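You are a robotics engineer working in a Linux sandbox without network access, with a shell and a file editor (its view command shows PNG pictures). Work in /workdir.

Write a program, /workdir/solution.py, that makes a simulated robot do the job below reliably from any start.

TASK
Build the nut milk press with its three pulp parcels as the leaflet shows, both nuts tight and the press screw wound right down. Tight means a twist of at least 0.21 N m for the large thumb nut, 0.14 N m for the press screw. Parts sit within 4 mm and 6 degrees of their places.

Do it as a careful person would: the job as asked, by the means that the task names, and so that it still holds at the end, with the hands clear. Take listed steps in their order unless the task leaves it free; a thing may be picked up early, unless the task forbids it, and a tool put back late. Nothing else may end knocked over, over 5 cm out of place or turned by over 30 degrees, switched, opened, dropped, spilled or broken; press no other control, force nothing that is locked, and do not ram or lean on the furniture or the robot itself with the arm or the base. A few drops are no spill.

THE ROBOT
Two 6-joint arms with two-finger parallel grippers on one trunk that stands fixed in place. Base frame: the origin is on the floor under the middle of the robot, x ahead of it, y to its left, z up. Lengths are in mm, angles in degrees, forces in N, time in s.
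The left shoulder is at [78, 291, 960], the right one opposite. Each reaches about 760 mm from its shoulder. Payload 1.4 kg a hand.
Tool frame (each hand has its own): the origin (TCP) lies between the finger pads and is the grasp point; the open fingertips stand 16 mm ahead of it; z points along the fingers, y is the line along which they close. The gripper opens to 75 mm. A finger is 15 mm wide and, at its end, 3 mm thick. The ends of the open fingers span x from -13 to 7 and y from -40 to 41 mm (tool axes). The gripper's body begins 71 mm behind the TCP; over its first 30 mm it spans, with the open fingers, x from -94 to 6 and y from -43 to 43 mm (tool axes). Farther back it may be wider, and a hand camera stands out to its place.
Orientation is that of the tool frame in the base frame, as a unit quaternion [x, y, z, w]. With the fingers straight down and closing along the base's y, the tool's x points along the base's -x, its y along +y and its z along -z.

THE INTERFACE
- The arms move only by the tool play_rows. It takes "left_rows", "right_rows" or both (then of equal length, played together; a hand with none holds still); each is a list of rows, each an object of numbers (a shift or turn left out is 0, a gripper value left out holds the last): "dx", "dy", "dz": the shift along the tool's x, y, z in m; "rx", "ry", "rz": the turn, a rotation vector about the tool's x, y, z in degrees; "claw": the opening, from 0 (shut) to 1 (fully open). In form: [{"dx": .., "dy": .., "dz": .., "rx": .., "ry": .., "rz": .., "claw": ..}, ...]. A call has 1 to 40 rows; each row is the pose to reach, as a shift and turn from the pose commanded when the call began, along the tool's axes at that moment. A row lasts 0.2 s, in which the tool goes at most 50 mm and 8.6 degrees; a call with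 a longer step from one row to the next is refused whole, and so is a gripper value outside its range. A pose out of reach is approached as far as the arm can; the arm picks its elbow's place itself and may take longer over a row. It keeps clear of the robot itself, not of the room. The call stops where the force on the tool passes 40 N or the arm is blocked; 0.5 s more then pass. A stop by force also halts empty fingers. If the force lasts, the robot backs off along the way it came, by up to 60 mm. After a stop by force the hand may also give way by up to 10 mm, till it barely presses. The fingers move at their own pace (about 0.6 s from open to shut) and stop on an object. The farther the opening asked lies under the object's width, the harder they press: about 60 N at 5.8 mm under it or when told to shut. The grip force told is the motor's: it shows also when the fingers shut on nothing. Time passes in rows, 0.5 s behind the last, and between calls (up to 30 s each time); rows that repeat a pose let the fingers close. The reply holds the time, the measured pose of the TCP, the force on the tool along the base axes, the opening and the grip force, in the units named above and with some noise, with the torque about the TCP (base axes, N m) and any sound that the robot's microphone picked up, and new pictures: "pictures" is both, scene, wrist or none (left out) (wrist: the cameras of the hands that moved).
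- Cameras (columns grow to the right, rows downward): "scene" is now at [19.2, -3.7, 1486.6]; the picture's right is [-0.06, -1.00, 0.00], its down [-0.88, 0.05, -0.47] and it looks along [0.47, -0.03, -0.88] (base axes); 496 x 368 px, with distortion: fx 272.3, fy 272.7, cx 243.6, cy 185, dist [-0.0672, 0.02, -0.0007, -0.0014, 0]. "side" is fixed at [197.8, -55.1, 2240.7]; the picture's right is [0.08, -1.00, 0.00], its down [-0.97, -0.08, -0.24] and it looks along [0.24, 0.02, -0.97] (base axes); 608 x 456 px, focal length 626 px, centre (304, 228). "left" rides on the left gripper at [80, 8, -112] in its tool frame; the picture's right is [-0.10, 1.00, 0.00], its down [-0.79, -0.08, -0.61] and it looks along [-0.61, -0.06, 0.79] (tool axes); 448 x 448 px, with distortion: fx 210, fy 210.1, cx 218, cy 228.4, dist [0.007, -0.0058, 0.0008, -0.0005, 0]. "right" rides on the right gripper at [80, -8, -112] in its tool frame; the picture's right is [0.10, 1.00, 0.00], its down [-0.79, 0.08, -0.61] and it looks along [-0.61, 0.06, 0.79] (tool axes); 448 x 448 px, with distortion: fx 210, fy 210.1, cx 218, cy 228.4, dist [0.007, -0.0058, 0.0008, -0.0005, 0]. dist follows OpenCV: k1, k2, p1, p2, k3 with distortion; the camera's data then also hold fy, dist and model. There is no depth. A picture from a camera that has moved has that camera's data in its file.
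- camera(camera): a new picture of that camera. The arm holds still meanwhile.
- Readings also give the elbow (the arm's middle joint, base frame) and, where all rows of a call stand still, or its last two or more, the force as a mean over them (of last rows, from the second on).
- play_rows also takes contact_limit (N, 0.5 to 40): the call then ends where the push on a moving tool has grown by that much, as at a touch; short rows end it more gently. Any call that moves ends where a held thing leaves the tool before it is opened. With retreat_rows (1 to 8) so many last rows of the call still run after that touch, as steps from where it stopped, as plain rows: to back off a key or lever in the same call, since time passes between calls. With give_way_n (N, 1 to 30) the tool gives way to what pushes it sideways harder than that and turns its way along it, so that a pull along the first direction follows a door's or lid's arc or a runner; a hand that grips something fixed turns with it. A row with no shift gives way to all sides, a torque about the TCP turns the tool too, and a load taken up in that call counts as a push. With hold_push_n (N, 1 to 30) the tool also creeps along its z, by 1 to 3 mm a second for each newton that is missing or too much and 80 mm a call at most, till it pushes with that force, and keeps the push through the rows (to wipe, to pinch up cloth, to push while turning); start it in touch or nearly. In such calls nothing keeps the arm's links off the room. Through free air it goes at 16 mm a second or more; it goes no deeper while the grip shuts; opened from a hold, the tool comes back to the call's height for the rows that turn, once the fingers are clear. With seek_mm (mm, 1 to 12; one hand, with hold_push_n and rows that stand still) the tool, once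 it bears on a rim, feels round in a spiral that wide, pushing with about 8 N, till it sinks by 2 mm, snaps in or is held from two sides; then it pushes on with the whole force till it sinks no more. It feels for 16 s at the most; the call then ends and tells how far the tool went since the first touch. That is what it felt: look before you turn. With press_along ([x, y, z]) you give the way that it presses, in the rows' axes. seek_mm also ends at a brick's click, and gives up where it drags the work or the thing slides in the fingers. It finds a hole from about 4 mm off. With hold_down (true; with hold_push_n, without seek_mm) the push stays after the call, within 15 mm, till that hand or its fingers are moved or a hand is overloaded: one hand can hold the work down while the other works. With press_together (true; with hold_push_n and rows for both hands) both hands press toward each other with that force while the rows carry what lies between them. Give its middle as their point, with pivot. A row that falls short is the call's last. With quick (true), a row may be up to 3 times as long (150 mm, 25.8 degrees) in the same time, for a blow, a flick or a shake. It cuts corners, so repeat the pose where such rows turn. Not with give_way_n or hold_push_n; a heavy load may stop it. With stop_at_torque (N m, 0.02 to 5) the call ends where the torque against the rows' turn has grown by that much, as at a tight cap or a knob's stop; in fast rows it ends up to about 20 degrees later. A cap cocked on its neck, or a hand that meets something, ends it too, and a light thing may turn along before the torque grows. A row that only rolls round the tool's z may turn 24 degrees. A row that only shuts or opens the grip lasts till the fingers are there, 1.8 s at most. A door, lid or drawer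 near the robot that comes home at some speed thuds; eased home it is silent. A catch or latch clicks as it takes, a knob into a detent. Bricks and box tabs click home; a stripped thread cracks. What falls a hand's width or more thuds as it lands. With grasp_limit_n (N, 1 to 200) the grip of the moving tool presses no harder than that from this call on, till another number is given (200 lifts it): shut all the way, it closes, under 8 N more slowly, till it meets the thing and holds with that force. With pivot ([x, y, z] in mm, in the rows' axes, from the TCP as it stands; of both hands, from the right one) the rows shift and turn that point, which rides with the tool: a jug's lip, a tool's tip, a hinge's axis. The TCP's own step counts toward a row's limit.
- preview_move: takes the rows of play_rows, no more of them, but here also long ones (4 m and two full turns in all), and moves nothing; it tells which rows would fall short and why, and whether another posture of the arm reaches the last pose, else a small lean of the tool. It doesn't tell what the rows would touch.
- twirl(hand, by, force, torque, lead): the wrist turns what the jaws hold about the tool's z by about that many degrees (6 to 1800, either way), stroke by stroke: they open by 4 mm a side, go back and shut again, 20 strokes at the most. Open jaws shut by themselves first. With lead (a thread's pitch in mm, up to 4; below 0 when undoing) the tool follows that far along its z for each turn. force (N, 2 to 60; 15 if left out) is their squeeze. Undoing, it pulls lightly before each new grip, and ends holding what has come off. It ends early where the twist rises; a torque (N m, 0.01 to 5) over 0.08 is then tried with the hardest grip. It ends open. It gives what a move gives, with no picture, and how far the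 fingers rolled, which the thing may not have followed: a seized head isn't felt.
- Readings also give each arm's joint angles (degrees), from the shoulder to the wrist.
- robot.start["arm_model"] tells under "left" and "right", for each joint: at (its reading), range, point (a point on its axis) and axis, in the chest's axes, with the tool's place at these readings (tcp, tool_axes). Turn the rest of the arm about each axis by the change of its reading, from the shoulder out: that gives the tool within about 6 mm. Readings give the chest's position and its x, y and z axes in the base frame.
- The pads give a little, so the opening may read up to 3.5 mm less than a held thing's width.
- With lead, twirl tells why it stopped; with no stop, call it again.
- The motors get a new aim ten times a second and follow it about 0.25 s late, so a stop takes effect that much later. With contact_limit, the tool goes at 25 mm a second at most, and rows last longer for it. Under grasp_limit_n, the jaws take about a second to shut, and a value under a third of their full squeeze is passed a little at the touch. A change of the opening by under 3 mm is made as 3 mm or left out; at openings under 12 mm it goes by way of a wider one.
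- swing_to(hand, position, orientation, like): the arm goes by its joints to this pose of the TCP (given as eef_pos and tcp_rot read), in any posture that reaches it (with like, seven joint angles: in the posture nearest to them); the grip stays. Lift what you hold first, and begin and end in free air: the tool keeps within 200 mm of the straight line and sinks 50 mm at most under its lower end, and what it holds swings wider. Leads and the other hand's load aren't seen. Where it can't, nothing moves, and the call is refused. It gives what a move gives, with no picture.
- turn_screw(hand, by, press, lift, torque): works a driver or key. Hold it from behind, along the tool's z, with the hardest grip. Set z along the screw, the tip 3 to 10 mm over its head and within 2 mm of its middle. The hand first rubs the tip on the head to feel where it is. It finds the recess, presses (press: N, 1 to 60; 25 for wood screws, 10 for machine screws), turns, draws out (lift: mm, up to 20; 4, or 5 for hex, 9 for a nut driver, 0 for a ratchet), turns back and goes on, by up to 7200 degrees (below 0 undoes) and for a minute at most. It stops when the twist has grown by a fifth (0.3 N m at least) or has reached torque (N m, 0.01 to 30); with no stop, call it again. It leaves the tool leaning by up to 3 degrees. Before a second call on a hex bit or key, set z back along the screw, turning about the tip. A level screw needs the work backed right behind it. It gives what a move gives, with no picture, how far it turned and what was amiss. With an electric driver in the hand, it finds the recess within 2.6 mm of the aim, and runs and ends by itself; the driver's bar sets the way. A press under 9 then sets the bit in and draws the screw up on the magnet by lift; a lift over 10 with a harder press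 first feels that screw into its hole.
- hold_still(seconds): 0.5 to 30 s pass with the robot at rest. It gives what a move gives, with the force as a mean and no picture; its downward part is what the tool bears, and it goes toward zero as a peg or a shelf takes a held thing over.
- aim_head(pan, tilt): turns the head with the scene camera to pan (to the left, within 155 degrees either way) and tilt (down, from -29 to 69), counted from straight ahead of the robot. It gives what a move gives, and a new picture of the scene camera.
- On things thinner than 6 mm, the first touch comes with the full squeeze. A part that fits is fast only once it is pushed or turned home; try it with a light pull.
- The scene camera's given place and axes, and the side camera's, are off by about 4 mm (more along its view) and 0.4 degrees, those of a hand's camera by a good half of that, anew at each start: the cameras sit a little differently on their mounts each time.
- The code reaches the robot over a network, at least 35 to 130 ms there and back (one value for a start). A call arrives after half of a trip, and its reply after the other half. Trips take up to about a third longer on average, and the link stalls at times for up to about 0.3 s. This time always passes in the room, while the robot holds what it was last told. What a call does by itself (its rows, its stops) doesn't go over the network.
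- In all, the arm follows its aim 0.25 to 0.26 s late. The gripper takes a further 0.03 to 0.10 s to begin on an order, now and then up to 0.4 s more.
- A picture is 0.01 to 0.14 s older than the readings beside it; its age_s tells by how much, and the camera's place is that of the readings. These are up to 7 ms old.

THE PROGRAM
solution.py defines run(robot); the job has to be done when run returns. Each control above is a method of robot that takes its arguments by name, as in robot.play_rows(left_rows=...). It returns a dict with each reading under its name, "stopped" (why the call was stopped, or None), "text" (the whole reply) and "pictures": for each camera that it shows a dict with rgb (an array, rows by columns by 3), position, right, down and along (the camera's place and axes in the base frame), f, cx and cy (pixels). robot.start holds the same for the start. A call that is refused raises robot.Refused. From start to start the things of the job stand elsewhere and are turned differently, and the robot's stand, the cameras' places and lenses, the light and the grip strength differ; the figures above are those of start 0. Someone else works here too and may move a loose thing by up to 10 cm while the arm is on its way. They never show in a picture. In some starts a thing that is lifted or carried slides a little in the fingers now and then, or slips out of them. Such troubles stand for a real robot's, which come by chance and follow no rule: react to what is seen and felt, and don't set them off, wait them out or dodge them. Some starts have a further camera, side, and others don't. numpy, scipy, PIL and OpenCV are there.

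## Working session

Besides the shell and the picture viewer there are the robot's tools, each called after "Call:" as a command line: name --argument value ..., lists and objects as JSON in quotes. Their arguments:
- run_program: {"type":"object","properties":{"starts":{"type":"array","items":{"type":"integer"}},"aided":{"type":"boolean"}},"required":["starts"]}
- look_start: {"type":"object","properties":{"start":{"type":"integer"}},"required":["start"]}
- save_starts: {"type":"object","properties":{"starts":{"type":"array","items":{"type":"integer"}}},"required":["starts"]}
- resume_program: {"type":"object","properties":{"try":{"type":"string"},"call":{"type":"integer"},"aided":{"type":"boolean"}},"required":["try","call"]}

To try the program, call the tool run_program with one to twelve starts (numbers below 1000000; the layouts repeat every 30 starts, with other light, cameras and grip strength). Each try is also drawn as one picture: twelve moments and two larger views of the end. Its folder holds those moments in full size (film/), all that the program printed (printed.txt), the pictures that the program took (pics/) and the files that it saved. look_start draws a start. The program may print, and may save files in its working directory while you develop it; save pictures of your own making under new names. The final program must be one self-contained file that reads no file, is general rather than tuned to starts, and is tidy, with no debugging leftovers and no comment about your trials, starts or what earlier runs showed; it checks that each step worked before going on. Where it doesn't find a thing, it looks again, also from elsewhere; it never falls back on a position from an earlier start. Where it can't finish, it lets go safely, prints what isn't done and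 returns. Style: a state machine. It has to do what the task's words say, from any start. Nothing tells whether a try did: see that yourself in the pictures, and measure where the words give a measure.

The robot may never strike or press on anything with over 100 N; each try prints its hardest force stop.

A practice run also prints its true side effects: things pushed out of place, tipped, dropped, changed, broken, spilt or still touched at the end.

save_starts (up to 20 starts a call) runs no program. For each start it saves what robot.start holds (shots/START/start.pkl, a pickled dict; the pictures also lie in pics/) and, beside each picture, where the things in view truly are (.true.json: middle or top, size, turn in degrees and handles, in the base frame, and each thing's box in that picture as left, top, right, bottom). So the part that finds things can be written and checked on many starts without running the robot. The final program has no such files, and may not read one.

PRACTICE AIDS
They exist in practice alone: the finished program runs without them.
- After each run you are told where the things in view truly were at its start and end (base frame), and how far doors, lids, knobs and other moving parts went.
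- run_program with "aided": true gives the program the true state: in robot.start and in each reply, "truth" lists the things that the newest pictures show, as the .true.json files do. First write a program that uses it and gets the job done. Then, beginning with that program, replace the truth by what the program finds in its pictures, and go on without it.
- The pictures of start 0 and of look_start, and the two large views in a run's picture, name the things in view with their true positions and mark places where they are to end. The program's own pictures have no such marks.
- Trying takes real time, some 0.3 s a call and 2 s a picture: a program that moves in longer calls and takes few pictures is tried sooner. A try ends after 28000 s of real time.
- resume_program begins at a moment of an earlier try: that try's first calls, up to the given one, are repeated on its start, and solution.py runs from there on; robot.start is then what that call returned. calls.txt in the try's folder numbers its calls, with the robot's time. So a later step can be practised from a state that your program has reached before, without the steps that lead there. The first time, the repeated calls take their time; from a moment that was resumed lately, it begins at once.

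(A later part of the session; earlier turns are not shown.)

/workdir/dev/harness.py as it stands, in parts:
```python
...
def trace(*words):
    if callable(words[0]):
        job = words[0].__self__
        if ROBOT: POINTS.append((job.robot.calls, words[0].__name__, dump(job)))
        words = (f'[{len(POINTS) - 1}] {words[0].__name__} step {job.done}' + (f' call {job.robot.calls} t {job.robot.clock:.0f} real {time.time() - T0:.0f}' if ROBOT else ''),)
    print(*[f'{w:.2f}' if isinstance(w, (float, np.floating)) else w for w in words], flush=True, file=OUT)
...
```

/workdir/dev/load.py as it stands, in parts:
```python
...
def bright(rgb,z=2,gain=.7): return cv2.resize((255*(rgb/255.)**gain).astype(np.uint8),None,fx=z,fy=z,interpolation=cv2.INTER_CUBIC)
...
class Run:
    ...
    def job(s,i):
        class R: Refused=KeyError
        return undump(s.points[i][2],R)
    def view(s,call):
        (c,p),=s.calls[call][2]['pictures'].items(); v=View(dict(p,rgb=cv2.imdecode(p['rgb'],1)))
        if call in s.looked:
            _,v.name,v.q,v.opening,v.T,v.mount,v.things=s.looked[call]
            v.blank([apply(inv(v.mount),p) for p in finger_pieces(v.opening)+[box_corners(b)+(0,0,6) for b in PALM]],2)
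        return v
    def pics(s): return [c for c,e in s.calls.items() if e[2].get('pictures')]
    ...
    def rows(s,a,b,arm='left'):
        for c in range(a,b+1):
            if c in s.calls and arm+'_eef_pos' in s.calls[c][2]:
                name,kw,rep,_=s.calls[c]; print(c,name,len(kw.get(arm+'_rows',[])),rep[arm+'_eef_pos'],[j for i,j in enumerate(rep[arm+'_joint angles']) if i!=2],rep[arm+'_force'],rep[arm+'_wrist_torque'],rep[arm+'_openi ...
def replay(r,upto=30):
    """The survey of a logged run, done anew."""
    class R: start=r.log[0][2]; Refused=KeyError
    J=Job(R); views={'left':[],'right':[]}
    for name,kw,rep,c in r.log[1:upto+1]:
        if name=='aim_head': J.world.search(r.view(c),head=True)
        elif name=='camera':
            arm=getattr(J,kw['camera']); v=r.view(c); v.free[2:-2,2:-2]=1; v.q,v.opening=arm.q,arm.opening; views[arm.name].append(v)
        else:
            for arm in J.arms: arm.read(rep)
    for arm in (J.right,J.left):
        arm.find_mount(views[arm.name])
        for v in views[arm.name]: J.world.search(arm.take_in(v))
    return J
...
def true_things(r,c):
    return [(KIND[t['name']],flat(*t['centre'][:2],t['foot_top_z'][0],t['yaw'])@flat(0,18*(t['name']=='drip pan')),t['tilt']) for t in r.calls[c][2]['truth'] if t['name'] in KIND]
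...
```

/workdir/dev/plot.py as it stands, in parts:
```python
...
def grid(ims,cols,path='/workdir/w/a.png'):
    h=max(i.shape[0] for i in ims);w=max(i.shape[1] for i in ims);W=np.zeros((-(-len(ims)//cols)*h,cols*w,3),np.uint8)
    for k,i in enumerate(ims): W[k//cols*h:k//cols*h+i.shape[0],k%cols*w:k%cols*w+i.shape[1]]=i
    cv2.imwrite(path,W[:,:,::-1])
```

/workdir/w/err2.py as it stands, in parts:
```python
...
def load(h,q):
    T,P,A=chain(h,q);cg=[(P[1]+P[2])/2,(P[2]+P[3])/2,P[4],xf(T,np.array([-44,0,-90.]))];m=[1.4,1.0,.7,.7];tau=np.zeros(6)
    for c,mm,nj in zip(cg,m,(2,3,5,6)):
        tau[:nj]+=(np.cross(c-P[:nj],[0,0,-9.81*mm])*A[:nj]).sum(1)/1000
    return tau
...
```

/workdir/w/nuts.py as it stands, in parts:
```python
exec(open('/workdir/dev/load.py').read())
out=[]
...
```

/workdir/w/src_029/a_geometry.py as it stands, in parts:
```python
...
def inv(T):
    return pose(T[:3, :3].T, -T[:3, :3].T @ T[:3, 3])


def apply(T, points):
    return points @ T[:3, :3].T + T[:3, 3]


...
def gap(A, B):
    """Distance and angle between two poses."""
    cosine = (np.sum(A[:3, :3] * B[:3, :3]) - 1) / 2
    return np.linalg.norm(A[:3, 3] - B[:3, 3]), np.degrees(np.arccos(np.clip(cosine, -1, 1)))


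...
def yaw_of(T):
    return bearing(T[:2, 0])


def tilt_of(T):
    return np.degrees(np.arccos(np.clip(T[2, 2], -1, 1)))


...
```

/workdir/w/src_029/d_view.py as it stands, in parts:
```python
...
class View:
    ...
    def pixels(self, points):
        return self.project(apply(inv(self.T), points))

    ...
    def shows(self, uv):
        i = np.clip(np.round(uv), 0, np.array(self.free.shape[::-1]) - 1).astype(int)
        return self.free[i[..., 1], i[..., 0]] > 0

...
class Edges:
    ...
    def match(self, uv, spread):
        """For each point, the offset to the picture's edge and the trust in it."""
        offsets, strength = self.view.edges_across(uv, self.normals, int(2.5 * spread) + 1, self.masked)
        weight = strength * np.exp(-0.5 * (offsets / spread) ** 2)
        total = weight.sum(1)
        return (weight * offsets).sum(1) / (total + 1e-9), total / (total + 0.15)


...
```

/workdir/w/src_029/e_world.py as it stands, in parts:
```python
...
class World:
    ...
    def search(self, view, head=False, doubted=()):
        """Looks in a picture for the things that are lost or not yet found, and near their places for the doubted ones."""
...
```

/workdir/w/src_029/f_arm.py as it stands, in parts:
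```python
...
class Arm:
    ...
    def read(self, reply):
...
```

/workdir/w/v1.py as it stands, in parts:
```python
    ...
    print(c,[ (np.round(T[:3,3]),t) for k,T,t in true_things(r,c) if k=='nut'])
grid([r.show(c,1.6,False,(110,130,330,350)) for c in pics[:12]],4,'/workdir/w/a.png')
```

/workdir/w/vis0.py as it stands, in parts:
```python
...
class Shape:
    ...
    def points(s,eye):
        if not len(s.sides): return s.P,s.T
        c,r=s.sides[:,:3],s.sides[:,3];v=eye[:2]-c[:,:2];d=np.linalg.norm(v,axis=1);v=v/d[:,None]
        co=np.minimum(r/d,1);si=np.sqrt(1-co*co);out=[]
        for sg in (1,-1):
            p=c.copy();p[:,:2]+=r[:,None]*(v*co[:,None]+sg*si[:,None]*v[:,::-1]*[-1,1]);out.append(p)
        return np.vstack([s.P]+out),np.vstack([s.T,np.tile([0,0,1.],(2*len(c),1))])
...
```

```bash
cd /workdir && export OMP_NUM_THREADS=1 OPENBLAS_NUM_THREADS=1 && grep -n "POST_Y.*=" src/c_shapes.py | head -2; cat > w/lands.py <<'EOF'
import glob,re,sys
for d in sorted(glob.glob('/workdir/runs/02[379]_start*')):
    L=[l.rstrip() for l in open(d+'/trace.txt') if '~' not in l]
    for i,l in enumerate(L):
        m=re.match(r'\[\d+\] fit step (1[456])',l)
        if not m or m.group(1) not in sys.argv[1:]: continue
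        s=d[-3:]+' '+m.group(1); j=i+1
        while not L[j].startswith('['):
            w=L[j].split()
            v=re.search(r'\[(.*?)\]',L[j]); v=v and list(map(float,v.group(1).split()))
            if w[0]=='hover': h=v
            if w[0]=='lowered': s+=' | hov %4.1f low %4.1f'%(h[2],v[2])
            if w[0]=='seen': s+=' seen %4.1f %4.1f %4.1f tilt %4.1f %4.1f'%tuple(v[:5])
            j+=1
        k=next((k for k in range(j,min(j+8,len(L))) if L[k].split()[0]=='lies'),None)
        print(s,'->',L[k].strip() if k else L[j])
EOF
python w/lands.py 14 15; python w/lands.py 16
```

```text
143:POST_X, POST_Y, RING_Y = 97.0, 28.0, -61.8
156:        base.tube(x, POST_Y, 0, 7.3, 13.6, SHOULDER_Z, foot=False).tube(x, POST_Y, 0, 3.7, SHOULDER_Z, STUD_Z - 0.5, foot=False)
114 14 | hov  3.4 low -5.4 seen -0.1 -0.1 -4.7 tilt  0.7  1.0 -> lies 0.81 0.62 [-0.   0.   7.3]
114 15 | hov  4.1 low -5.9 seen -0.1 -0.7 -5.6 tilt  1.6  1.7 -> lies 0.78 0.63 [-0.9  0.8  5. ]
115 14 | hov  3.5 low -4.6 seen -0.2  0.0 -3.9 tilt  1.4  0.8 -> lies 0.84 0.74 [0.  0.1 7.7]
115 15 | hov  2.8 low -6.1 seen -0.5 -1.6 -5.5 tilt  1.3  1.4 -> lies 0.84 0.73 [0.9 2.  6.6]
116 14 | hov  3.6 low -4.0 seen  0.1 -0.1 -3.1 tilt  1.0 -0.7 -> lies 0.83 0.70 [-0.8  0.3  6.1]
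116 15 | hov  3.5 low -6.6 seen  0.2 -0.6 -5.8 tilt  1.2  0.7 -> lies 0.82 0.65 [-0.4  1.   5.6]
117 14 | hov  4.0 low -5.4 seen  0.1  0.4 -4.7 tilt  1.0  0.7 -> lies 0.84 0.75 [-0.4  0.5  8.2]
117 15 | hov  2.8 low -5.3 seen  0.7 -0.2 -4.6 tilt  1.2  0.3 -> lies 0.84 0.73 [ 0.1 -0.1  8.3]
119 14 | hov  1.8 low -2.9 seen -0.3 -0.2 -2.0 tilt  0.9  0.8 -> lies 0.84 0.71 [0.3 0.9 7.8]
119 15 | hov  4.8 low -5.8 seen -0.2 -0.7 -5.4 tilt  1.9  1.1 -> lies 0.82 0.70 [0.3 1.1 6.4]
120 14 | hov  3.9 low -6.7 seen  0.9 -0.7 -6.0 tilt  1.8  0.1 -> lies 0.82 0.68 [-0.   0.9  7.5]
120 15 | hov  3.4 low -4.2 seen -0.0  0.2 -3.4 tilt  0.8  0.9 -> lies 0.68 0.52 [-1.6 -1.9  4. ]
121 14 | hov  4.4 low -2.2 seen -0.0 -0.5 -1.7 tilt  0.9  1.7 -> lies 0.84 0.74 [-0.5  0.6  7.8]
121 15 | hov  2.8 low -6.1 seen  0.1 -1.2 -5.4 tilt  1.2  1.2 -> lies 0.84 0.75 [0.1 1.6 6.3]
122 14 | hov  2.7 low -6.3 seen  0.0 -0.1 -5.1 tilt  1.3  0.0 -> lies 0.83 0.68 [ 0.5 -0.   6.7]
122 15 | hov  4.3 low -4.1 seen -0.2  0.1 -3.2 tilt  1.4  0.6 -> lies 0.83 0.71 [0.4 0.4 7.5]
123 14 | hov -0.4 low -3.2 seen  0.0 -1.0 -5.2 tilt  0.9  1.2 -> lies 0.83 0.67 [0.1 0.9 7.3]
123 15 | hov  3.3 low -5.0 seen  0.0 -0.8 -6.3 tilt  1.3  1.2 -> lies 0.79 0.67 [-0.8  1.   4.8]
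124 14 | hov  0.5 low -6.7 seen  0.6 -1.0 -5.3 tilt  1.0  0.9 -> lies 0.82 0.66 [0.1 0.8 7.8]
124 15 | hov  2.5 low -4.0 seen -0.1 -0.2 -2.7 tilt  1.0  1.2 -> lies 0.83 0.70 [-0.4  1.4  5. ]
125 14 | hov  4.0 low -4.3 seen -0.5 -0.1 -4.0 tilt  1.5  0.7 -> lies 0.83 0.73 [0.5 0.6 8. ]
125 15 -> [98] recover step 15 call 1154 t 1808 real 2558
125 15 | hov  3.2 low -5.6 seen  0.6 -0.2 -5.6 tilt  1.8  2.1 -> lies 0.80 0.71 [ 0.2  1.3 -5.8]
126 14 | hov  3.6 low -5.8 seen -0.5 -0.6 -4.8 tilt  1.4  1.5 -> lies 0.82 0.68 [0.4 0.8 8.1]
126 15 | hov  2.5 low -3.9 seen  0.3 -0.0 -2.6 tilt  0.5  0.8 -> lies 0.82 0.68 [0.5 1.2 6.8]
127 14 | hov  2.6 low -5.7 seen -0.2 -0.3 -4.9 tilt  1.5  0.4 -> lies 0.78 0.66 [0.6 0.5 7.4]
127 15 | hov  3.6 low -6.1 seen -0.8 -0.3 -5.8 tilt  1.7  1.4 -> lies 0.79 0.65 [-0.2  0.6  5.1]
130 14 | hov  2.3 low -3.0 seen  0.1 -0.2 -1.3 tilt  0.5 -0.3 | hov  3.1 low -5.1 seen -0.1 -0.1 -3.4 tilt  0.7  0.3 -> lies 0.85 0.77 [-0.4  0.2  9. ]
130 15 | hov  3.2 low -5.5 seen  0.7  0.2 -4.0 tilt  1.8  0.8 -> lies 0.84 0.70 [-0.1 -0.3  8.6]
132 14 | hov  4.4 low -6.6 seen  0.1 -0.3 -5.7 tilt  1.7  0.7 -> lies 0.82 0.69 [0.3 0.8 6.6]
132 15 | hov  4.2 low -7.0 seen  0.1 -0.7 -6.1 tilt  1.9  0.4 -> lies 0.82 0.70 [0.3 1.6 5.7]
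134 14 | hov  4.7 low -6.7 seen -0.5  1.0 -5.6 tilt  1.2  1.0 -> lies 0.82 0.74 [-0.6  0.5  7.2]
134 15 | hov  8.6 low -4.5 seen  0.0  0.1 -3.8 tilt  2.2  0.6 -> lies 0.85 0.72 [-0.1 -0.   9.1]
137 14 | hov  0.8 low -4.5 seen -0.1 -0.1 -3.6 tilt  1.2  0.6 -> lies 0.78 0.64 [ 0.6 -0.5  5.3]
137 15 | hov  1.8 low -5.0 seen -0.1 -0.4 -4.0 tilt  1.1  0.9 -> lies 0.84 0.72 [-0.4 -0.7  8.3]
138 14 | hov  2.0 low -6.2 seen  0.8 -1.0 -5.3 tilt  1.2 -0.1 -> lies 0.84 0.73 [0.1 0.8 7.7]
138 15 | hov  2.4 low -3.8 seen  0.5 -0.3 -3.1 tilt  0.8  1.2 -> lies 0.83 0.69 [0.4 1.2 6.3]
139 14 | hov  2.3 low -2.5 seen  0.0 -0.2 -2.1 tilt  1.3  0.5 -> lies 0.81 0.66 [-0.1  0.1  7.6]
139 15 | hov  2.9 low -5.7 seen -0.4 -1.0 -5.8 tilt  1.2  1.4 -> lies 0.81 0.68 [0.6 1.2 6.3]
140 14 | hov  5.2 low -5.5 seen -0.1 -0.3 -4.9 tilt  1.4  0.7 -> lies 0.81 0.67 [0.6 0.5 7.7]
140 15 | hov  3.1 low -6.9 seen -0.1 -1.3 -6.3 tilt  0.9  1.7 -> lies 0.80 0.65 [0.6 1.2 6.1]
141 14 | hov  3.8 low -5.0 seen -0.1  0.2 -4.1 tilt  1.1  0.8 -> lies 0.84 0.71 [-0.   0.2  7.8]
141 15 | hov  6.3 low -5.9 seen -0.3  0.2 -4.4 tilt  2.5  1.7 -> lies 0.82 0.68 [-0.4 -0.4  7.8]
142 14 | hov  2.3 low -5.1 seen -0.2 -0.3 -4.7 tilt  1.8  0.7 -> lies 0.84 0.71 [0.6 0.6 8.1]
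142 15 | hov  0.2 low -2.8 seen  0.4 -0.3 -2.6 tilt  0.8  0.9 -> lies 0.83 0.70 [0.1 0.9 6. ]
143 14 | hov  2.2 low -4.4 seen -0.4  0.2 -2.9 tilt  1.2  0.5 -> lies 0.44 0.29 [-1.8  0.  -1.1]
143 14 | hov -0.5 low -3.8 seen -0.8 -0.3 -2.5 tilt  0.8  1.4 -> lies 0.82 0.67 [-0.6  0.2  6.3]
144 14 | hov  4.9 low -6.0 seen -0.7 -1.0 -5.1 tilt  1.3  1.8 -> lies 0.79 0.63 [-0.1  0.9  7. ]
144 15 | hov  1.6 low -6.8 seen  0.4 -1.1 -6.0 tilt  1.4  1.4 -> lies 0.81 0.65 [-0.3  0.8  6.6]
145 14 | hov  5.2 low -5.4 seen  0.2 -0.7 -4.2 tilt  1.4 -0.1 -> lies 0.81 0.66 [0.1 0.9 7.6]
145 15 | hov  4.5 low -6.4 seen -0.6 -1.2 -5.7 tilt  1.7  1.5 -> lies 0.84 0.71 [1.1 1.1 7.1]
146 14 | hov  4.8 low -6.0 seen  0.7 -0.2 -5.0 tilt  1.8 -0.2 -> lies 0.83 0.70 [-0.2  0.3  7.5]
146 15 | hov  2.2 low -6.5 seen  0.4 -1.0 -6.2 tilt  1.4 -0.0 -> lies 0.84 0.72 [0.5 1.5 6.3]
148 14 | hov  1.4 low -3.4 seen  0.1 -0.4 -2.2 tilt  0.7  0.7 -> lies 0.82 0.68 [-0.3  0.5  8.2]
148 15 | hov  2.8 low -6.7 seen -0.1 -1.3 -5.6 tilt  0.9  1.1 -> lies 0.83 0.70 [0.3 1.  6.9]
149 14 | hov  5.0 low -5.6 seen  0.3 -0.5 -4.6 tilt  1.6  0.4 -> lies 0.83 0.73 [0.3 0.7 8.2]
149 15 | hov  3.6 low -3.8 seen -0.0 -0.4 -3.1 tilt  1.3  1.6 -> lies 0.80 0.68 [0.2 0.8 6.3]
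114 16 | hov  5.9 low -2.2 seen  0.0  0.4 -1.2 tilt  1.1  1.6 | hov  4.7 low -2.0 seen  0.7  0.4 -1.5 tilt  1.2  0.7 | hov  5.9 low -2.2 seen  0.2 -0.1 -1.3 tilt  0.7  0.8 | hov  5.6 low -2.0 seen  1.1  0.3 -1.4 tilt  1.3  0.2 | hov  5.5 low -2.8 seen  1.0 -0.4 -2.0 tilt  0.9  0.5 | hov  6.2 low -4.7 seen -0.8  0.6 -3.9 tilt  1.7  1.1 -> lies 0.80 0.69 [ 1.3 -0.2 11.6]
115 16 | hov  3.9 low -5.8 seen -1.8  2.3 -5.7 tilt  1.6  1.3 -> lies 0.81 0.73 [ 0.8 -0.3 12. ]
116 16 | hov  5.0 low -8.0 seen  1.5  1.3 -7.7 tilt  2.0  0.2 -> lies 0.83 0.77 [-0.9  0.  11. ]
117 16 | hov  4.7 low -6.0 seen -1.4  1.5 -5.2 tilt  1.4  0.9 -> lies 0.83 0.77 [-0.6  0.4 12.6]
119 16 | hov  5.2 low -7.0 seen -1.7  1.7 -6.8 tilt  2.1  1.0 -> lies 0.82 0.76 [ 0.6  0.1 11.3]
120 16 | hov  4.9 low -8.1 seen  1.3  1.6 -7.6 tilt  1.7  0.4 -> lies 0.79 0.70 [-0.4 -0.1 11.5]
121 16 | hov  7.5 low -5.9 seen -2.4  2.2 -5.9 tilt  2.1  1.8 -> lies 0.84 0.79 [ 0.9 -0.  11.8]
122 16 | hov  4.1 low -7.8 seen -0.4  0.6 -7.5 tilt  1.7  1.2 -> lies 0.83 0.78 [ 0.1 -0.5  9.7]
123 16 | hov  5.4 low -1.8 seen  1.1  0.2 -1.1 tilt  1.0  0.5 | hov  5.9 low -2.1 seen  0.9  0.3 -1.2 tilt  0.9  0.6 | hov  5.7 low -2.4 seen  0.4  0.1 -1.2 tilt  0.8  0.8 | hov  5.4 low -2.2 seen  0.5  0.2 -1.1 tilt  1.1  0.6 | hov  5.3 low -2.2 seen  0.4  0.1 -1.1 tilt  0.7  0.6 | hov  5.5 low -2.4 seen  0.7 -0.1 -1.3 tilt  0.9  0.4 | hov  5.0 low -2.3 seen  1.0  0.1 -1.3 tilt  1.0 -0.1 | hov  4.9 low -6.4 seen -1.3  1.0 -5.9 tilt  1.5  1.3 -> lies 0.81 0.74 [ 1.  -0.1 11.8]
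124 16 | hov  4.4 low -7.8 seen -1.4  0.9 -7.1 tilt  1.4  1.1 -> lies 0.82 0.77 [ 0.9 -0.1 11.3]
126 16 | hov  3.8 low -5.0 seen -0.3  1.4 -5.4 tilt  1.4  1.0 -> lies 0.83 0.75 [-0.2  0.1 12.2]
127 16 | hov  3.8 low -6.6 seen -1.4  2.1 -6.5 tilt  1.7  1.2 -> lies 0.80 0.72 [ 0.7 -0.5 11.4]
130 16 | hov  4.4 low -5.5 seen -2.6  1.3 -4.3 tilt  1.4  1.4 -> lies 0.85 0.81 [-0.7  0.3 13. ]
132 16 | hov  4.5 low -5.5 seen  0.0  0.5 -5.2 tilt  1.6  0.6 -> lies 0.83 0.79 [-1.   0.1 11.3]
134 16 | hov  3.9 low -5.5 seen  0.3  1.4 -5.1 tilt  1.1  0.6 -> lies 0.84 0.78 [ 0.5  0.7 13.1]
137 16 | hov  3.8 low -6.8 seen  0.2  1.2 -6.4 tilt  1.6  0.7 -> lies 0.82 0.75 [-0.3  0.2 12.9]
138 16 | hov  9.3 low -6.0 seen -1.8  1.4 -5.5 tilt  1.5  1.6 -> lies 0.83 0.78 [ 0.9  0.  12.6]
139 16 | hov  6.6 low -5.6 seen -0.6  1.8 -5.7 tilt  1.8  1.2 -> lies 0.84 0.80 [-0.3 -0.1 11.9]
140 16 | hov  4.3 low -6.3 seen -0.3  2.6 -6.4 tilt  1.8  1.0 -> lies 0.83 0.76 [ 0.3 -0.8 12. ]
141 16 | hov  4.3 low -6.2 seen -0.8  1.6 -5.5 tilt  1.6  1.0 -> lies 0.81 0.74 [-0.1  0.4 12.3]
142 16 | hov  5.4 low -5.9 seen -0.1  0.1 -5.9 tilt  2.1  1.1 -> lies 0.81 0.74 [ 0.6 -0.4 12. ]
144 16 | hov  6.3 low -7.0 seen -1.6  2.1 -6.6 tilt  1.9  1.6 -> lies 0.78 0.68 [ 0.5 -0.3 11. ]
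145 16 | hov  5.6 low -5.6 seen -1.9  1.7 -5.5 tilt  2.0  1.3 -> lies 0.83 0.76 [ 1.   0.1 12.4]
146 16 | hov  3.4 low -7.1 seen -0.5  1.6 -6.4 tilt  2.3  0.8 -> lies 0.83 0.78 [ 0.3  0.3 12.2]
148 16 | hov  5.3 low -6.5 seen -2.3  0.8 -5.7 tilt  1.5  1.4 -> lies 0.80 0.71 [ 2.2  0.6 12.9]
```

```bash
cd /workdir && grep -v "~" runs/029_start143/trace.txt | awk '/fetch step 15/{f=1} f' | cut -c1-200 | head -60; echo; grep -v "~" runs/029_start149/trace.txt | awk '/fetch step 2 /{f=1} /advance step 2 /{f=0} f' | cut -c1-170 | grep -v "held\|hover\|align" | head -90
```

```text
[121] fetch step 15 call 1528 t 2298 real 3585
   fetch nut best 2.82 plan None
   confirm nut 0.23 False 0.00
   hooked [741.3 262.4] 6.80 [ 1.3 -0.2  4.1] [  0.8  72.3  49.9  12.1  -3.7 -84. ]
   drawn [-84.9   4.7   0. ] [-95.5   4.5 -15.9]
   now at False [741.3 262.4] 6.80
[122] fetch step 15 call 1540 t 2325 real 3612
   fetch nut best 2.82 plan None
   confirm nut 0.57 False 0.00
   hooked [744.1 258.6] 7.13 [1.9 3.1 6. ] [ -0.3  75.2  44.2  13.2  -2.9 -83.2]
   drawn [-84.9   4.7   0. ] [-95.2   4.6 -17.1]
   now at False [744.1 258.6] 7.13
[123] fetch step 15 call 1552 t 2355 real 3645
   fetch nut best 2.91 plan None
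   confirm nut 0.24 False 0.00
Trouble: the left arm does not reach along a line
[124] recover step 15 call 1557 t 2369 real 3659
Trouble: no way for the left arm
[125] recover step 15 call 1570 t 2391 real 3678
[126] search step 15 call 1580 t 2411 real 3699
   missing []
[127] fetch step 15 call 1580 t 2411 real 3699
   fetch nut best 2.82 plan None
   confirm nut 0.43 False 0.00
   hooked [744.2 258.6] 7.10 [ -7.4   0.3 -10.3] [  0.5  74.2  48.8  13.2  -3.9 -83.6]
   drawn [-84.8   5.2   0. ] [-92.1   3.9 -13.6]
   now at False [744.2 258.6] 7.10
[128] fetch step 15 call 1592 t 2440 real 3730
   fetch nut best 2.82 plan None
   confirm nut 0.51 False 0.00
   hooked [746.7 257.5] 7.15 [0.2 0.7 4.2] [  0.3  75.8  43.4  13.   -3.8 -84.6]
   drawn [-84.8   5.2   0. ] [-97.6   2.9 -19. ]
   now at False [746.7 257.5] 7.15
[129] fetch step 15 call 1604 t 2471 real 3762
   fetch nut best 2.85 plan None
   confirm nut 0.37 False 0.00
   hooked [746.7 257.4] 7.15 [ 1.2 -0.2  2.5] [-8.2 76.6 41.6 17.3  2.  89.4]
   drawn [-84.8   5.3   0. ] [-90.2   8.3 -12. ]
   now at False [746.7 257.4] 7.15
[130] fetch step 15 call 1616 t 2503 real 3794
   fetch nut best 2.82 plan None
Trouble: no way for the left arm
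[131] recover step 15 call 1619 t 2511 real 3801
[132] search step 15 call 1622 t 2514 real 3805
   missing []
[133] fetch step 15 call 1622 t 2514 real 3805
   fetch nut best 2.82 plan None
Trouble: no way for the left arm
[134] recover step 15 call 1625 t 2518 real 3808
[135] search step 15 call 1628 t 2521 real 3813
   missing []
[136] fetch step 15 call 1628 t 2521 real 3813
   fetch nut best 2.82 plan None
Trouble: no way for the left arm
[137] recover step 15 call 1631 t 2524 real 3816
[138] search step 15 call 1634 t 2528 real 3821
   missing []
[139] fetch step 15 call 1634 t 2528 real 3821
   fetch nut best 2.82 plan None
Trouble: no way for the left arm

[20] fetch step 2 call 334 t 501 real 775
   fetch pan best 0.65 plan None
   shift pan left 35.92 tilt 38 0 -67 [616.5 -70.2] -92.99 [438.  84.] 180.00
   confirm pan 0.81 True 0.00
     trim [5.  4.6 4.5 2. ] 1.95
     trim [5.7 3.1 2.9 2.4] 4.21
   at grasp [-3.5 -1.3 -1.9 -0.1 -0.6  0. ]
   closed 21.10 57.60
   lifted 0.80 [ -2.   -1.4 -12.7 -16.3   0.1   1. ] z 4.33
   put [ 1.5 -1.1  4.  -1.3 -0.8  0.3]
[21] fetch step 2 call 363 t 542 real 832
   fetch pan best 0.65 plan 2.85
   take tilt 0 0 -67 [436.3  85.3] -179.27
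   confirm pan 0.60 True 0.00
     trim [0.7] 0.71
     trim [10.7 10.9 10.9 10.9] 10.80
   at grasp [  1.4   1.8 -10.6  -0.6   0.7   0. ]
Trouble: the fingers do not get down beside the pan
[22] recover step 2 call 372 t 555 real 847
[23] salvage step 2 call 375 t 558 real 850
   sought pan call 381 [436.   88.9 740. ] 0.57 [435.7  98.5 739.8] 0.03
[24] recover step 2 call 381 t 568 real 872
[25] search step 2 call 386 t 588 real 892
   missing ['screw']
Trouble: the screw does not lie on the table
[26] recover step 2 call 467 t 712 real 1053
[27] salvage step 2 call 469 t 716 real 1056
   sought screw call 477 [304.8 263.1 739.7] 0.46 [297.3 253.7 737.1] 0.67
[28] recover step 2 call 477 t 728 real 1075
[29] search step 2 call 482 t 743 real 1089
   missing ['screw']
Trouble: the screw does not lie on the table
[30] recover step 2 call 563 t 865 real 1238
[31] salvage step 2 call 565 t 868 real 1241
   sought screw call 573 [297.3 253.7 740. ] 0.40 [297.6 253.6 737.7] 0.33
[32] recover step 2 call 573 t 881 real 1257
[33] search step 2 call 578 t 893 real 1271
   missing ['screw']
[34] fetch step 2 call 659 t 1017 real 1428
   fetch pan best 0.66 plan 10.92
   take tilt -15 0 -67 [434.8  99.3] -178.23
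   confirm pan 0.82 True 0.00
     trim [2.2] 2.20
     trim [6.8 6.9 6.8 6.8] 6.87
   at grasp [ 2.   0.2 -6.6 -0.1  0.1  0.1]
   closed 21.40 57.10
   lifted 0.83 [ 0.5  1.1  0.8  0.5 -0.6 -0.4] z 30.89
[35] fit step 2 call 676 t 1044 real 1459
   lowered [-0.2 -4.7 -5.1 -1.7 -0.2 -0.2]
   seen 0.81 [-0.  -4.  -4.8 -1.6 -0.4 -0.2] proud -3.03
[36] check step 2 call 698 t 1073 real 1507
   lies 0.83 0.72 [-0.2 -0.5] let go [-0.  -0.1 -0.5]
   free 0.84 0.74 [0.1 1.4 2.9] 5.26 False
```

View /workdir/runs/029_start149/film.png

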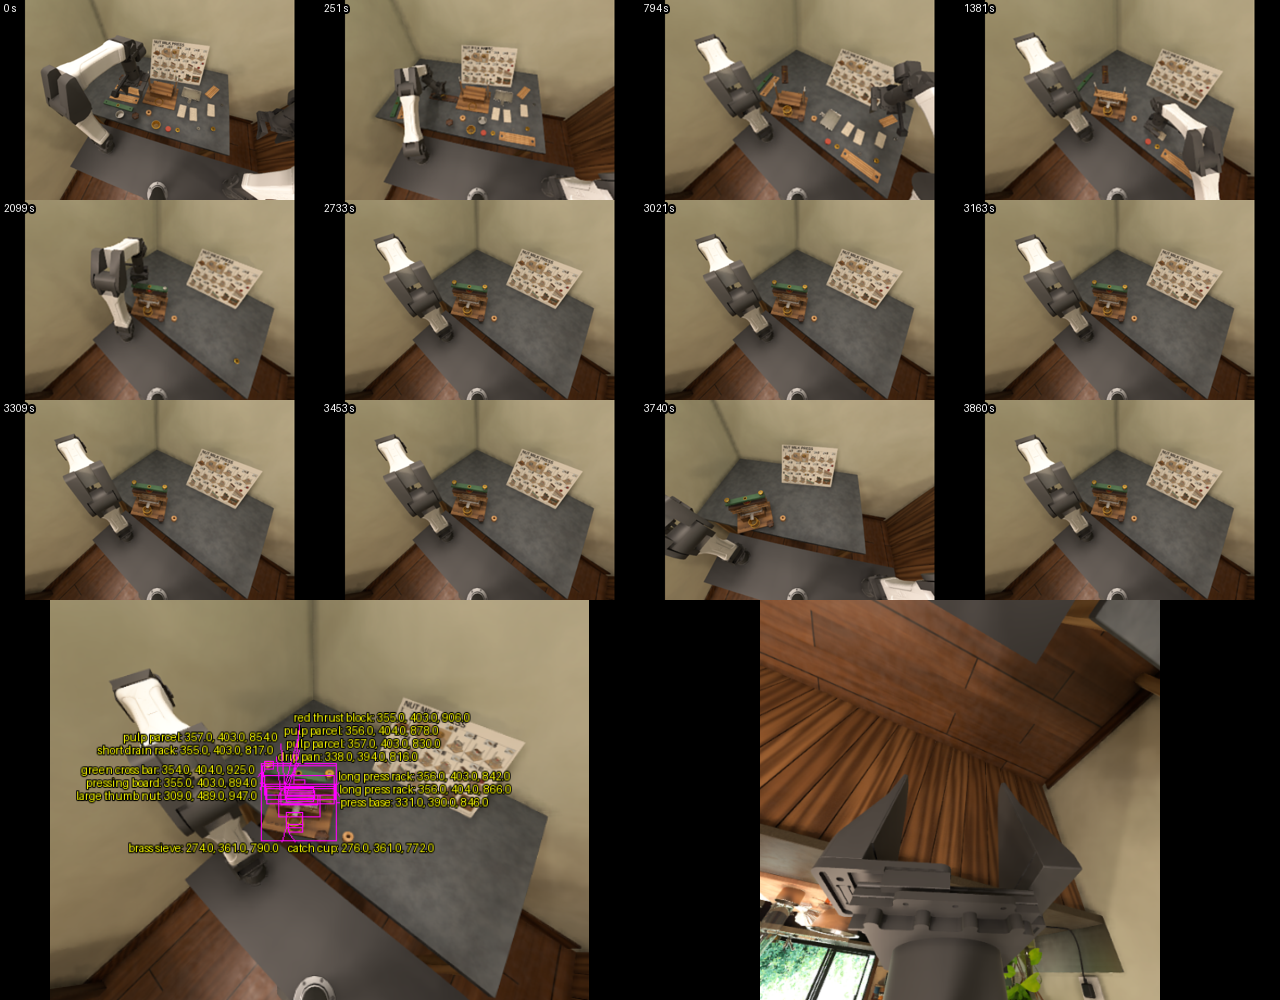

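```bash
cd /workdir && export OMP_NUM_THREADS=1 OPENBLAS_NUM_THREADS=1 && cat > w/v2.py <<'EOF'
exec(open('/workdir/dev/load.py').read())
r=Run('029_start149')
last=None
for i,(c,s,_) in enumerate(r.points[:30]):
    W=r.job(i).world
    print(i,c,s,[(t.kind,t.T[:2,3].round(),round(yaw_of(t.T)),t.lost) for t in W.things if t.kind in('screw','holder','base')])
ims=[]
for c in r.pics():
    if c>480: break
    v=r.view(c); p=np.array([300,258,770.]); uv=v.pixels(p[None])[0]; z=apply(inv(v.T),p)[2]
    if v.shows(uv) and 0<z and (z<300 or r.calls[c][0]=='aim_head'):
        k=z/v.focal[0]*1.4; x,y=np.int32(uv*k); im=np.pad(bright(v.rgb,k),((150,150),(150,150),(0,0)))[y+25:y+275,x+25:x+275].copy(); cv2.putText(im,str(c),(4,16),0,.6,(255,255,0),2); ims.append(im)
print(len(ims)); grid([ims[int(i)] for i in np.linspace(0,len(ims)-1,min(len(ims),20))],5,'/workdir/w/a.png')
EOF
python w/v2.py; grep -v "~" runs/029_start149/trace.txt | grep -E "tug|post |plan|base \[" | head -40 | cut -c1-170
```

```text
0 0 wake []
1 2 survey []
2 45 search [('base', array([533., 150.]), -88, False), ('screw', array([305., 262.]), 16, False), ('holder', array([365., 191.]), 0, False)]
3 45 place_base [('base', array([533., 150.]), -88, False), ('screw', array([305., 262.]), 16, False), ('holder', array([365., 191.]), 0, False)]
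4 68 place_base [('base', array([533., 150.]), -88, False), ('screw', array([305., 262.]), 16, False), ('holder', array([365., 191.]), 0, False)]
5 92 place_base [('base', array([533., 151.]), -88, False), ('screw', array([305., 262.]), 15, False), ('holder', array([365., 192.]), 0, False)]
6 116 place_base [('base', array([533., 150.]), -88, False), ('screw', array([305., 262.]), 15, False), ('holder', array([365., 191.]), 0, False)]
7 140 place_base [('base', array([534., 150.]), -88, False), ('screw', array([305., 263.]), 15, False), ('holder', array([365., 191.]), 0, False)]
8 152 place_base [('base', array([534., 150.]), -88, False), ('screw', array([305., 263.]), 15, False), ('holder', array([365., 191.]), 0, False)]
9 177 place_base [('base', array([534., 150.]), -88, False), ('screw', array([305., 263.]), 15, False), ('holder', array([365., 191.]), 0, False)]
10 226 place_base [('base', array([459., 346.]), -50, False), ('screw', array([305., 263.]), 15, False), ('holder', array([365., 191.]), 0, False)]
11 267 place_base [('base', array([340., 392.]), -62, False), ('screw', array([305., 263.]), 15, True), ('holder', array([365., 191.]), 0, False)]
12 267 fetch [('base', array([340., 392.]), -62, False), ('screw', array([305., 263.]), 15, True), ('holder', array([365., 191.]), 0, False)]
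13 278 fit [('base', array([340., 392.]), -62, False), ('screw', array([305., 263.]), 15, True), ('holder', array([365., 191.]), 0, False)]
14 297 check [('base', array([341., 393.]), -62, False), ('screw', array([305., 263.]), 15, True), ('holder', array([365., 191.]), 0, False)]
15 299 advance [('base', array([341., 393.]), -62, False), ('screw', array([305., 263.]), 15, True), ('holder', array([365., 191.]), 0, False)]
16 299 fetch [('base', array([341., 393.]), -62, False), ('screw', array([305., 263.]), 15, True), ('holder', array([365., 191.]), 0, False)]
17 310 fit [('base', array([341., 393.]), -62, False), ('screw', array([305., 263.]), 15, True), ('holder', array([365., 191.]), 0, False)]
18 332 check [('base', array([341., 393.]), -62, False), ('screw', array([305., 263.]), 15, True), ('holder', array([365., 191.]), 0, False)]
19 334 advance [('base', array([340., 393.]), -62, False), ('screw', array([305., 263.]), 15, True), ('holder', array([365., 191.]), 0, False)]
20 334 fetch [('base', array([340., 393.]), -62, False), ('screw', array([305., 263.]), 15, True), ('holder', array([365., 191.]), 0, False)]
21 363 fetch [('base', array([340., 393.]), -62, False), ('screw', array([305., 263.]), 15, True), ('holder', array([365., 191.]), 0, False)]
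22 372 recover [('base', array([340., 392.]), -62, False), ('screw', array([305., 263.]), 15, True), ('holder', array([365., 191.]), 0, False)]
23 375 salvage [('base', array([340., 392.]), -62, False), ('screw', array([305., 263.]), 15, True), ('holder', array([365., 191.]), 0, False)]
24 381 recover [('base', array([340., 392.]), -62, False), ('screw', array([305., 263.]), 15, True), ('holder', array([365., 191.]), 0, False)]
25 386 search [('base', array([340., 392.]), -62, False), ('screw', array([305., 263.]), 15, True), ('holder', array([365., 191.]), 0, False)]
26 467 recover [('base', array([341., 393.]), -62, False), ('screw', array([305., 263.]), 15, True), ('holder', array([365., 191.]), 0, False)]
27 469 salvage [('base', array([341., 393.]), -62, False), ('screw', array([305., 263.]), 15, True), ('holder', array([365., 191.]), 0, False)]
28 477 recover [('base', array([341., 393.]), -62, False), ('screw', array([297., 254.]), 13, False), ('holder', array([365., 191.]), 0, False)]
29 482 search [('base', array([341., 393.]), -62, False), ('screw', array([297., 254.]), 13, True), ('holder', array([365., 191.]), 0, False)]
32
   base [533.3 150.4] -87.74 378 [500.1 561.6]
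   plan 11111111111111 [338.9 431.1] -76.51 ['board', 'rack', 'rack', 'bar', 'cup']
   base [533.5 150.3] -87.78 376 [500.3 561.7]
   plan 11111111111111 [338.9 431.1] -76.51 ['board', 'rack', 'bar', 'cup']
   base [533.  150.6] -87.80 372 [499.9 561.1]
   plan 11111111111111 [338.9 431.1] -76.51 ['board', 'bar', 'cup']
   base [533.  150.5] -87.80 374 [499.9 561.2]
   plan 11111111111111 [338.9 431.1] -76.51 ['board', 'cup']
   base [533.9 149.8] -87.94 374 [501.1 562.1]
   plan 11111111111111 [338.9 431.1] -76.51 ['board']
   base [533.9 149.8] -87.94 378 [501.1 562.1]
   plan 11111111111111 [338.9 431.1] -76.51 ['board']
   base [533.7 150. ] -87.89 374 [500.9 561.9]
   plan 11111111111111 [338.9 431.1] -76.51 []
   post 1 125 55 -40 0.80 14.80
     tug 10.00 (35+21j) (55-7j) up 0.30 slip (-1+2j) 0.78 [ 2.  -4.   3.4] [560.5 160.5] -73.10
     tug 8.31 40j (24-8j) up -0.01 slip (-0+1j) 0.78 [ 1.4 -1.7  0.5] [561.8 179.7] -68.49
     tug 10.25 40j (34-14j) up 0.32 slip -1j 0.80 [ 2.1 -2.   1.4] [565.6 204.4] -60.55
     tug 10.97 (-35+20j) (32+17j) up -0.89 slip (1-1j) 0.81 [ 0.1  2.5 -1.8] [538.9 214.7] -68.12
     tug 11.87 40j (51-16j) up 0.72 slip (2-2j) 0.81 [ 2.7 -4.   2.6] [540.5 251.5] -56.42
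     tug 10.55 (-35+20j) (32+19j) up -1.17 slip (3-4j) 0.81 [ 0.5  2.3 -1.8] [512.3 261.1] -63.86
     tug 11.46 (-20+35j) (32-3j) up -0.16 slip (3-4j) 0.80 [ 2.  -1.9  1.4] [495.4 286.7] -60.99
     tug 12.44 (-20+35j) (36-7j) up 0.24 slip (4-5j) 0.80 [ 1.9 -2.5  1.9] [477.6 315.4] -56.38
     tug 12.90 (-20+35j) (40-9j) up 0.47 slip (5-5j) 0.83 [ 1.5 -2.4  2. ] [459.3 346.3] -50.44
   base [459.3 346.3] -50.44 372 [385.1 482.8]
   plan 1111 [336.1 441.9] -51.12 []
   post 1 125 55 -40 0.80 14.80
     tug 12.91 (-20+35j) (57-26j) up 0.71 slip (-1+0j) 0.78 [ 3.5 -5.   3.2] [443.4 387.4] -37.44
     tug 10.97 (-18+0j) (13+8j) up 0.05 slip (-0+0j) 0.82 [ 0.2  1.5 -0.9] [433.4 385.1] -41.04
     tug 11.63 (-35+20j) (31+7j) up -0.20 slip (1-0j) 0.83 [ 0.4  2.5 -1.5] [405.3 399. ] -44.17
     tug 12.71 (-9+16j) (22-10j) up 0.81 slip (1-1j) 0.83 [ 1.  -2.   1.4] [398.9 414.3] -38.90
     tug 12.27 (-45+16j) (38+7j) up 1.21 slip (4-2j) 0.74 [3.2 0.9 0. ] [362.7 424.9] -41.83
     tug 13.41 (-36+0j) (41+22j) up -0.32 slip (3-2j) 0.82 [-1.2  3.7 -2.8] [332.3 419.9] -53.17
     tug 12.82 -40j (39-2j) up 0.91 slip (1-1j) 0.84 [-4.1  3.2 -2.4] [340.2 391.9] -61.79
   base [340.2 391.9] -61.79 374 [321.6 351.3]
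   fetch cup best 0.91 plan 1.21
   fetch sieve best 0.24 plan 0.52
   fetch pan best 0.65 plan None
   fetch pan best 0.65 plan 2.85
   fetch pan best 0.66 plan 10.92
```

View /workdir/w/a.png

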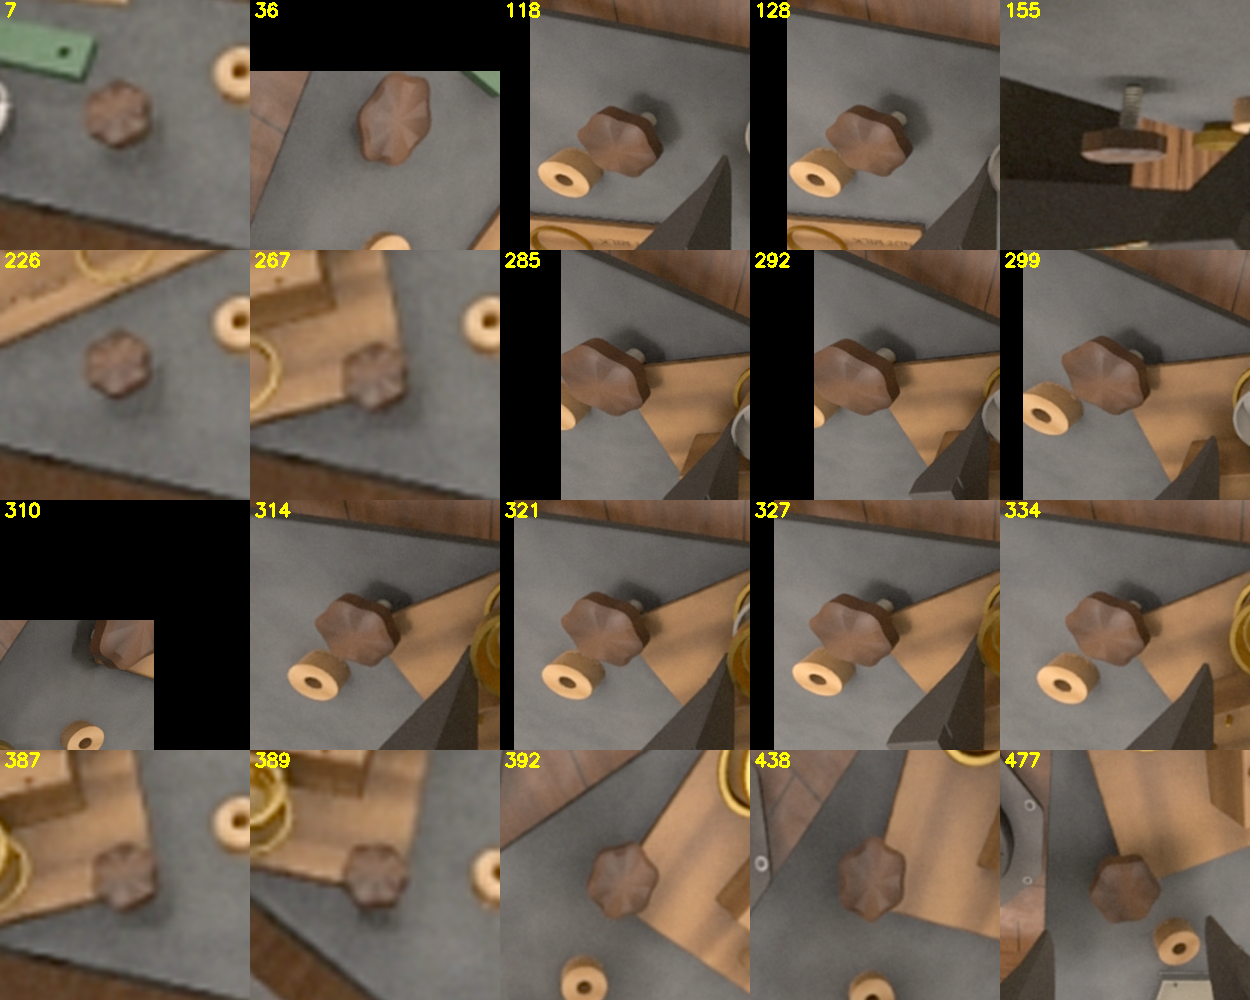

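```bash
cd /workdir && export OMP_NUM_THREADS=1 OPENBLAS_NUM_THREADS=1 && grep -v "~" runs/029_start139/trace.txt | awk '/fetch step 3 /{f=1} /fit step 3 /{f=0} f' | cut -c1-150 | grep -v "held\|hover\|align\|recover\|search\|missing" | head -50; cat > w/v3.py <<'EOF'
exec(open('/workdir/dev/load.py').read())
r=Run('029_start139'); r.rows(386,392,'right')
for c in (390,391): print(r.sent[c][5], r.sent[c][1][[0,-1]], r.sent[c][3][:3,3], 180-tilt_of(r.sent[c][3]))
print([(k,T[:2,3]) for k,T,_ in true_things(r,[c for c in r.pics() if c<391][-1]) if 'short' in k])
D=pickle.load(open('/workdir/w/first.pkl','rb'))
for st,o in D.items():
    s=[T for k,T in o['things'] if k=='screw']; h=[T for k,T in o['things'] if k=='holder']
    if s and h and gap(s[0],h[0])[0]>8: print(st,st%30,s[0][:2,3].round(),h[0][:2,3].round(),end='; ')
EOF
python w/v3.py
```

```text
[29] fetch step 3 call 382 t 529 real 815
   fetch short rack best 32.04 plan None
   confirm short rack 0.82 True 0.00
   hooked [ 784.9 -225.6] 84.83 [ 1.2 -1.2  7. ] [  8.2  77.8  47.    6.1  -6.1 -85.9]
Trouble: the right arm was stopped: stopped in row 8 (right hand): the force on the tool passed its limit at 40 N (the readings are from after the sto
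[32] fetch step 3 call 398 t 567 real 857
   fetch short rack best 32.04 plan None
   confirm short rack 0.84 False 0.00
   hooked [ 783.9 -226.1] 84.26 [2.4 1.3 8.3] [  9.8  78.5  45.4   6.7  -6.2 -85.8]
   drawn [-84.8  -5.1   0. ] [-87.9  -8.2  -8. ]
   now at False [ 783.9 -226.1] 84.26
[33] fetch step 3 call 410 t 601 real 896
   fetch short rack best 32.04 plan None
   confirm short rack 0.85 False 0.00
   hooked [ 783.6 -226.4] 84.06 [-0.1  0.3  3.5] [  9.7  78.2  47.    5.8  -6.1 -86.1]
Trouble: the right arm was stopped: stopped in row 9 (right hand): the force on the tool passed its limit at 40 N (the readings are from after the sto
[36] fetch step 3 call 424 t 636 real 933
   fetch short rack best 32.04 plan None
   confirm short rack 0.84 False 0.00
   hooked [ 781.7 -227.1] 83.12 [ 1.2 -1.8  2.9] [  9.6  77.9  47.7   5.4  -6.6 -85.5]
   drawn [-84.8  -5.1   0. ] [-87.8 -10.5  -8. ]
   now at False [ 781.7 -227.1] 83.12
[37] fetch step 3 call 436 t 670 real 969
   fetch short rack best 32.04 plan None
   confirm short rack 0.84 False 0.00
   hooked [ 782.2 -226.7] 82.32 [1.  0.7 3.4] [  8.4  76.   49.5   7.8  -6.4 -85.4]
Trouble: the right arm was stopped: stopped in row 9 (right hand): the force on the tool passed its limit at 40 N (the readings are from after the sto
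[40] fetch step 3 call 450 t 704 real 1004
   fetch short rack best 32.04 plan None
   confirm short rack 0.82 False 0.00
   hooked [ 778.6 -226.7] 81.15 [ 2.3 -3.8  4.3] [  8.5  76.3  49.3   8.1  -7.8 -84.1]
Trouble: the right arm was stopped: stopped in row 9 (right hand): the force on the tool passed its limit at 40 N (the readings are from after the sto
[43] fetch step 3 call 464 t 738 real 1042
   fetch short rack best 32.04 plan None
   confirm short rack 0.81 False 0.00
   hooked [ 776.4 -227.2] 81.12 [2.8 0.5 5. ] [ 15.   80.3  45.2   2.4  -6.9 -86.2]
   drawn [-118.6  -18.2    0. ] [-116.5  -21.3    1.8]
   now at False [ 669.4 -245.3] 98.15
[44] fetch step 3 call 476 t 773 real 1079
   fetch short rack best 32.04 plan None
   confirm short rack 0.85 False 0.00
   hooked [ 668.1 -245.5] 98.19 [1.7 0.6 2.8] [  7.   74.2  44.6  30.   -4.8 -85.5]
   drawn [-85.   -1.2   0. ] [-83.6  -6.1  -3.5]
   now at False [ 590.4 -248.1] 86.11
[45] fetch step 3 call 488 t 806 real 1115
   fetch short rack best 32.04 plan None
   shift short rack right 63.85 tilt 38 15 0 [ 590.4 -248.1] 86.11 [438.  98.] 45.00
   confirm short rack 0.85 False 0.00
     trim [2.] 1.97
     trim [0.8] 0.78
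386 play_rows 0 [118.1, -513.3, 1033.8] [-75.5, -9.3, 99.8, 79.5, 89.1, 0.6] [0.7, -0.6, -0.6] [-0.04, 0.0, -0.02] 0.0 0.1 
387 swing_to 0 [118.1, -513.3, 1033.8] [-75.5, -9.3, 99.8, 79.5, 89.1, 0.6] [0.5, 0.7, 1.1] [0.0, 0.01, 0.01] 0.0 0.1 
388 play_rows 28 [753.9, -260.7, 798.4] [8.3, 75.4, 45.0, 10.6, 96.0, -86.4] [-13.0, -3.2, 2.7] [0.1, 0.13, -0.01] 0.0 0.0 
390 play_rows 8 [750.4, -261.0, 769.4] [8.3, 77.8, 47.0, 6.1, 96.1, -85.9] [1.3, 0.0, 2.5] [-0.06, 0.11, 0.07] 0.0 0.1 
391 play_rows 16 [723.5, -266.0, 755.2] [8.4, 72.3, 61.1, -1.0, 96.7, -85.6] [-4.8, -0.7, 1.7] [0.05, -0.03, 0.04] 0.0 0.1 stopped in row 8 (right hand): the force on the tool passed its limit at 40 N (the readings are from after the stop); the commanded pose is now the measured one
392 play_rows 0 [723.6, -266.0, 755.4] [8.4, 72.3, 61.1, -1.0, 96.7, -85.6] [-2.0, -0.5, -0.2] [0.03, -0.05, 0.01] 0.0 0.1 
follow<draw_in [[  8.59  76.92  46.08   9.23  -6.97 -87.24]
 [  8.59  80.05  47.15   5.5   -6.97 -85.32]] [ 757.2  -278.47  768.59] 48.651974133583195
draw_in<draw_nearer [[  8.61  82.    48.53  10.79  -6.5  -84.32]
 [  9.76  59.44  90.69 -11.8   -7.34 -83.58]] [ 730.62 -283.24  754.55] 47.244819884183414
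[('short rack', array([ 777., -214.]))]
100 10 [302. 179.] [361. 192.]; 101 11 [375. 124.] [358.  96.]; 90 0 [386. 136.] [455.  94.]; 92 2 [240. 332.] [311. 343.]; 93 3 [421. 120.] [412.  87.]; 94 4 [284. 218.] [353. 199.]; 96 6 [389. 160.] [416. 140.]; 97 7 [353. 145.] [414.  89.]; 98 8 [334. 175.] [399. 100.]; 104 14 [380. 176.] [354. 198.]; 108 18 [303. 282.] [357. 188.]; 109 19 [320. 130.] [354. 192.]; 110 20 [281. 125.] [309. 142.]; 111 21 [335. 138.] [405. 135.]; 112 22 [362. 161.] [397. 141.]; 113 23 [335. 164.] [399. 131.]; 114 24 [387. 132.] [409. 147.]; 117 27 [339. 182.] [408. 193.]; 118 28 [279. 145.] [353.  92.]; 119 29 [292. 263.] [351. 193.]; 120 0 [392. 135.] [461.  92.]; 122 2 [240. 333.] [310. 346.]; 123 3 [420. 123.] [411.  90.]; 124 4 [291. 217.] [361. 198.]; 127 7 [349. 148.] [411.  93.]; 128 8 [348. 168.] [414.  94.]; 130 10 [295. 164.] [358. 195.]; 131 11 [371. 120.] [354.  92.]; 134 14 [389. 168.] [363. 189.]; 138 18 [309. 282.] [363. 188.]; 139 19 [327. 119.] [362. 181.]; 140 20 [276. 130.] [304. 147.]; 141 21 [346. 157.] [414. 153.]; 142 22 [363. 160.] [399. 140.]; 143 23 [337. 162.] [407. 140.]; 144 24 [392. 128.] [413. 142.]; 147 27 [341. 178.] [410. 190.]; 148 28 [288. 148.] [362.  95.]; 149 29 [305. 262.] [365. 191.]; 
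```

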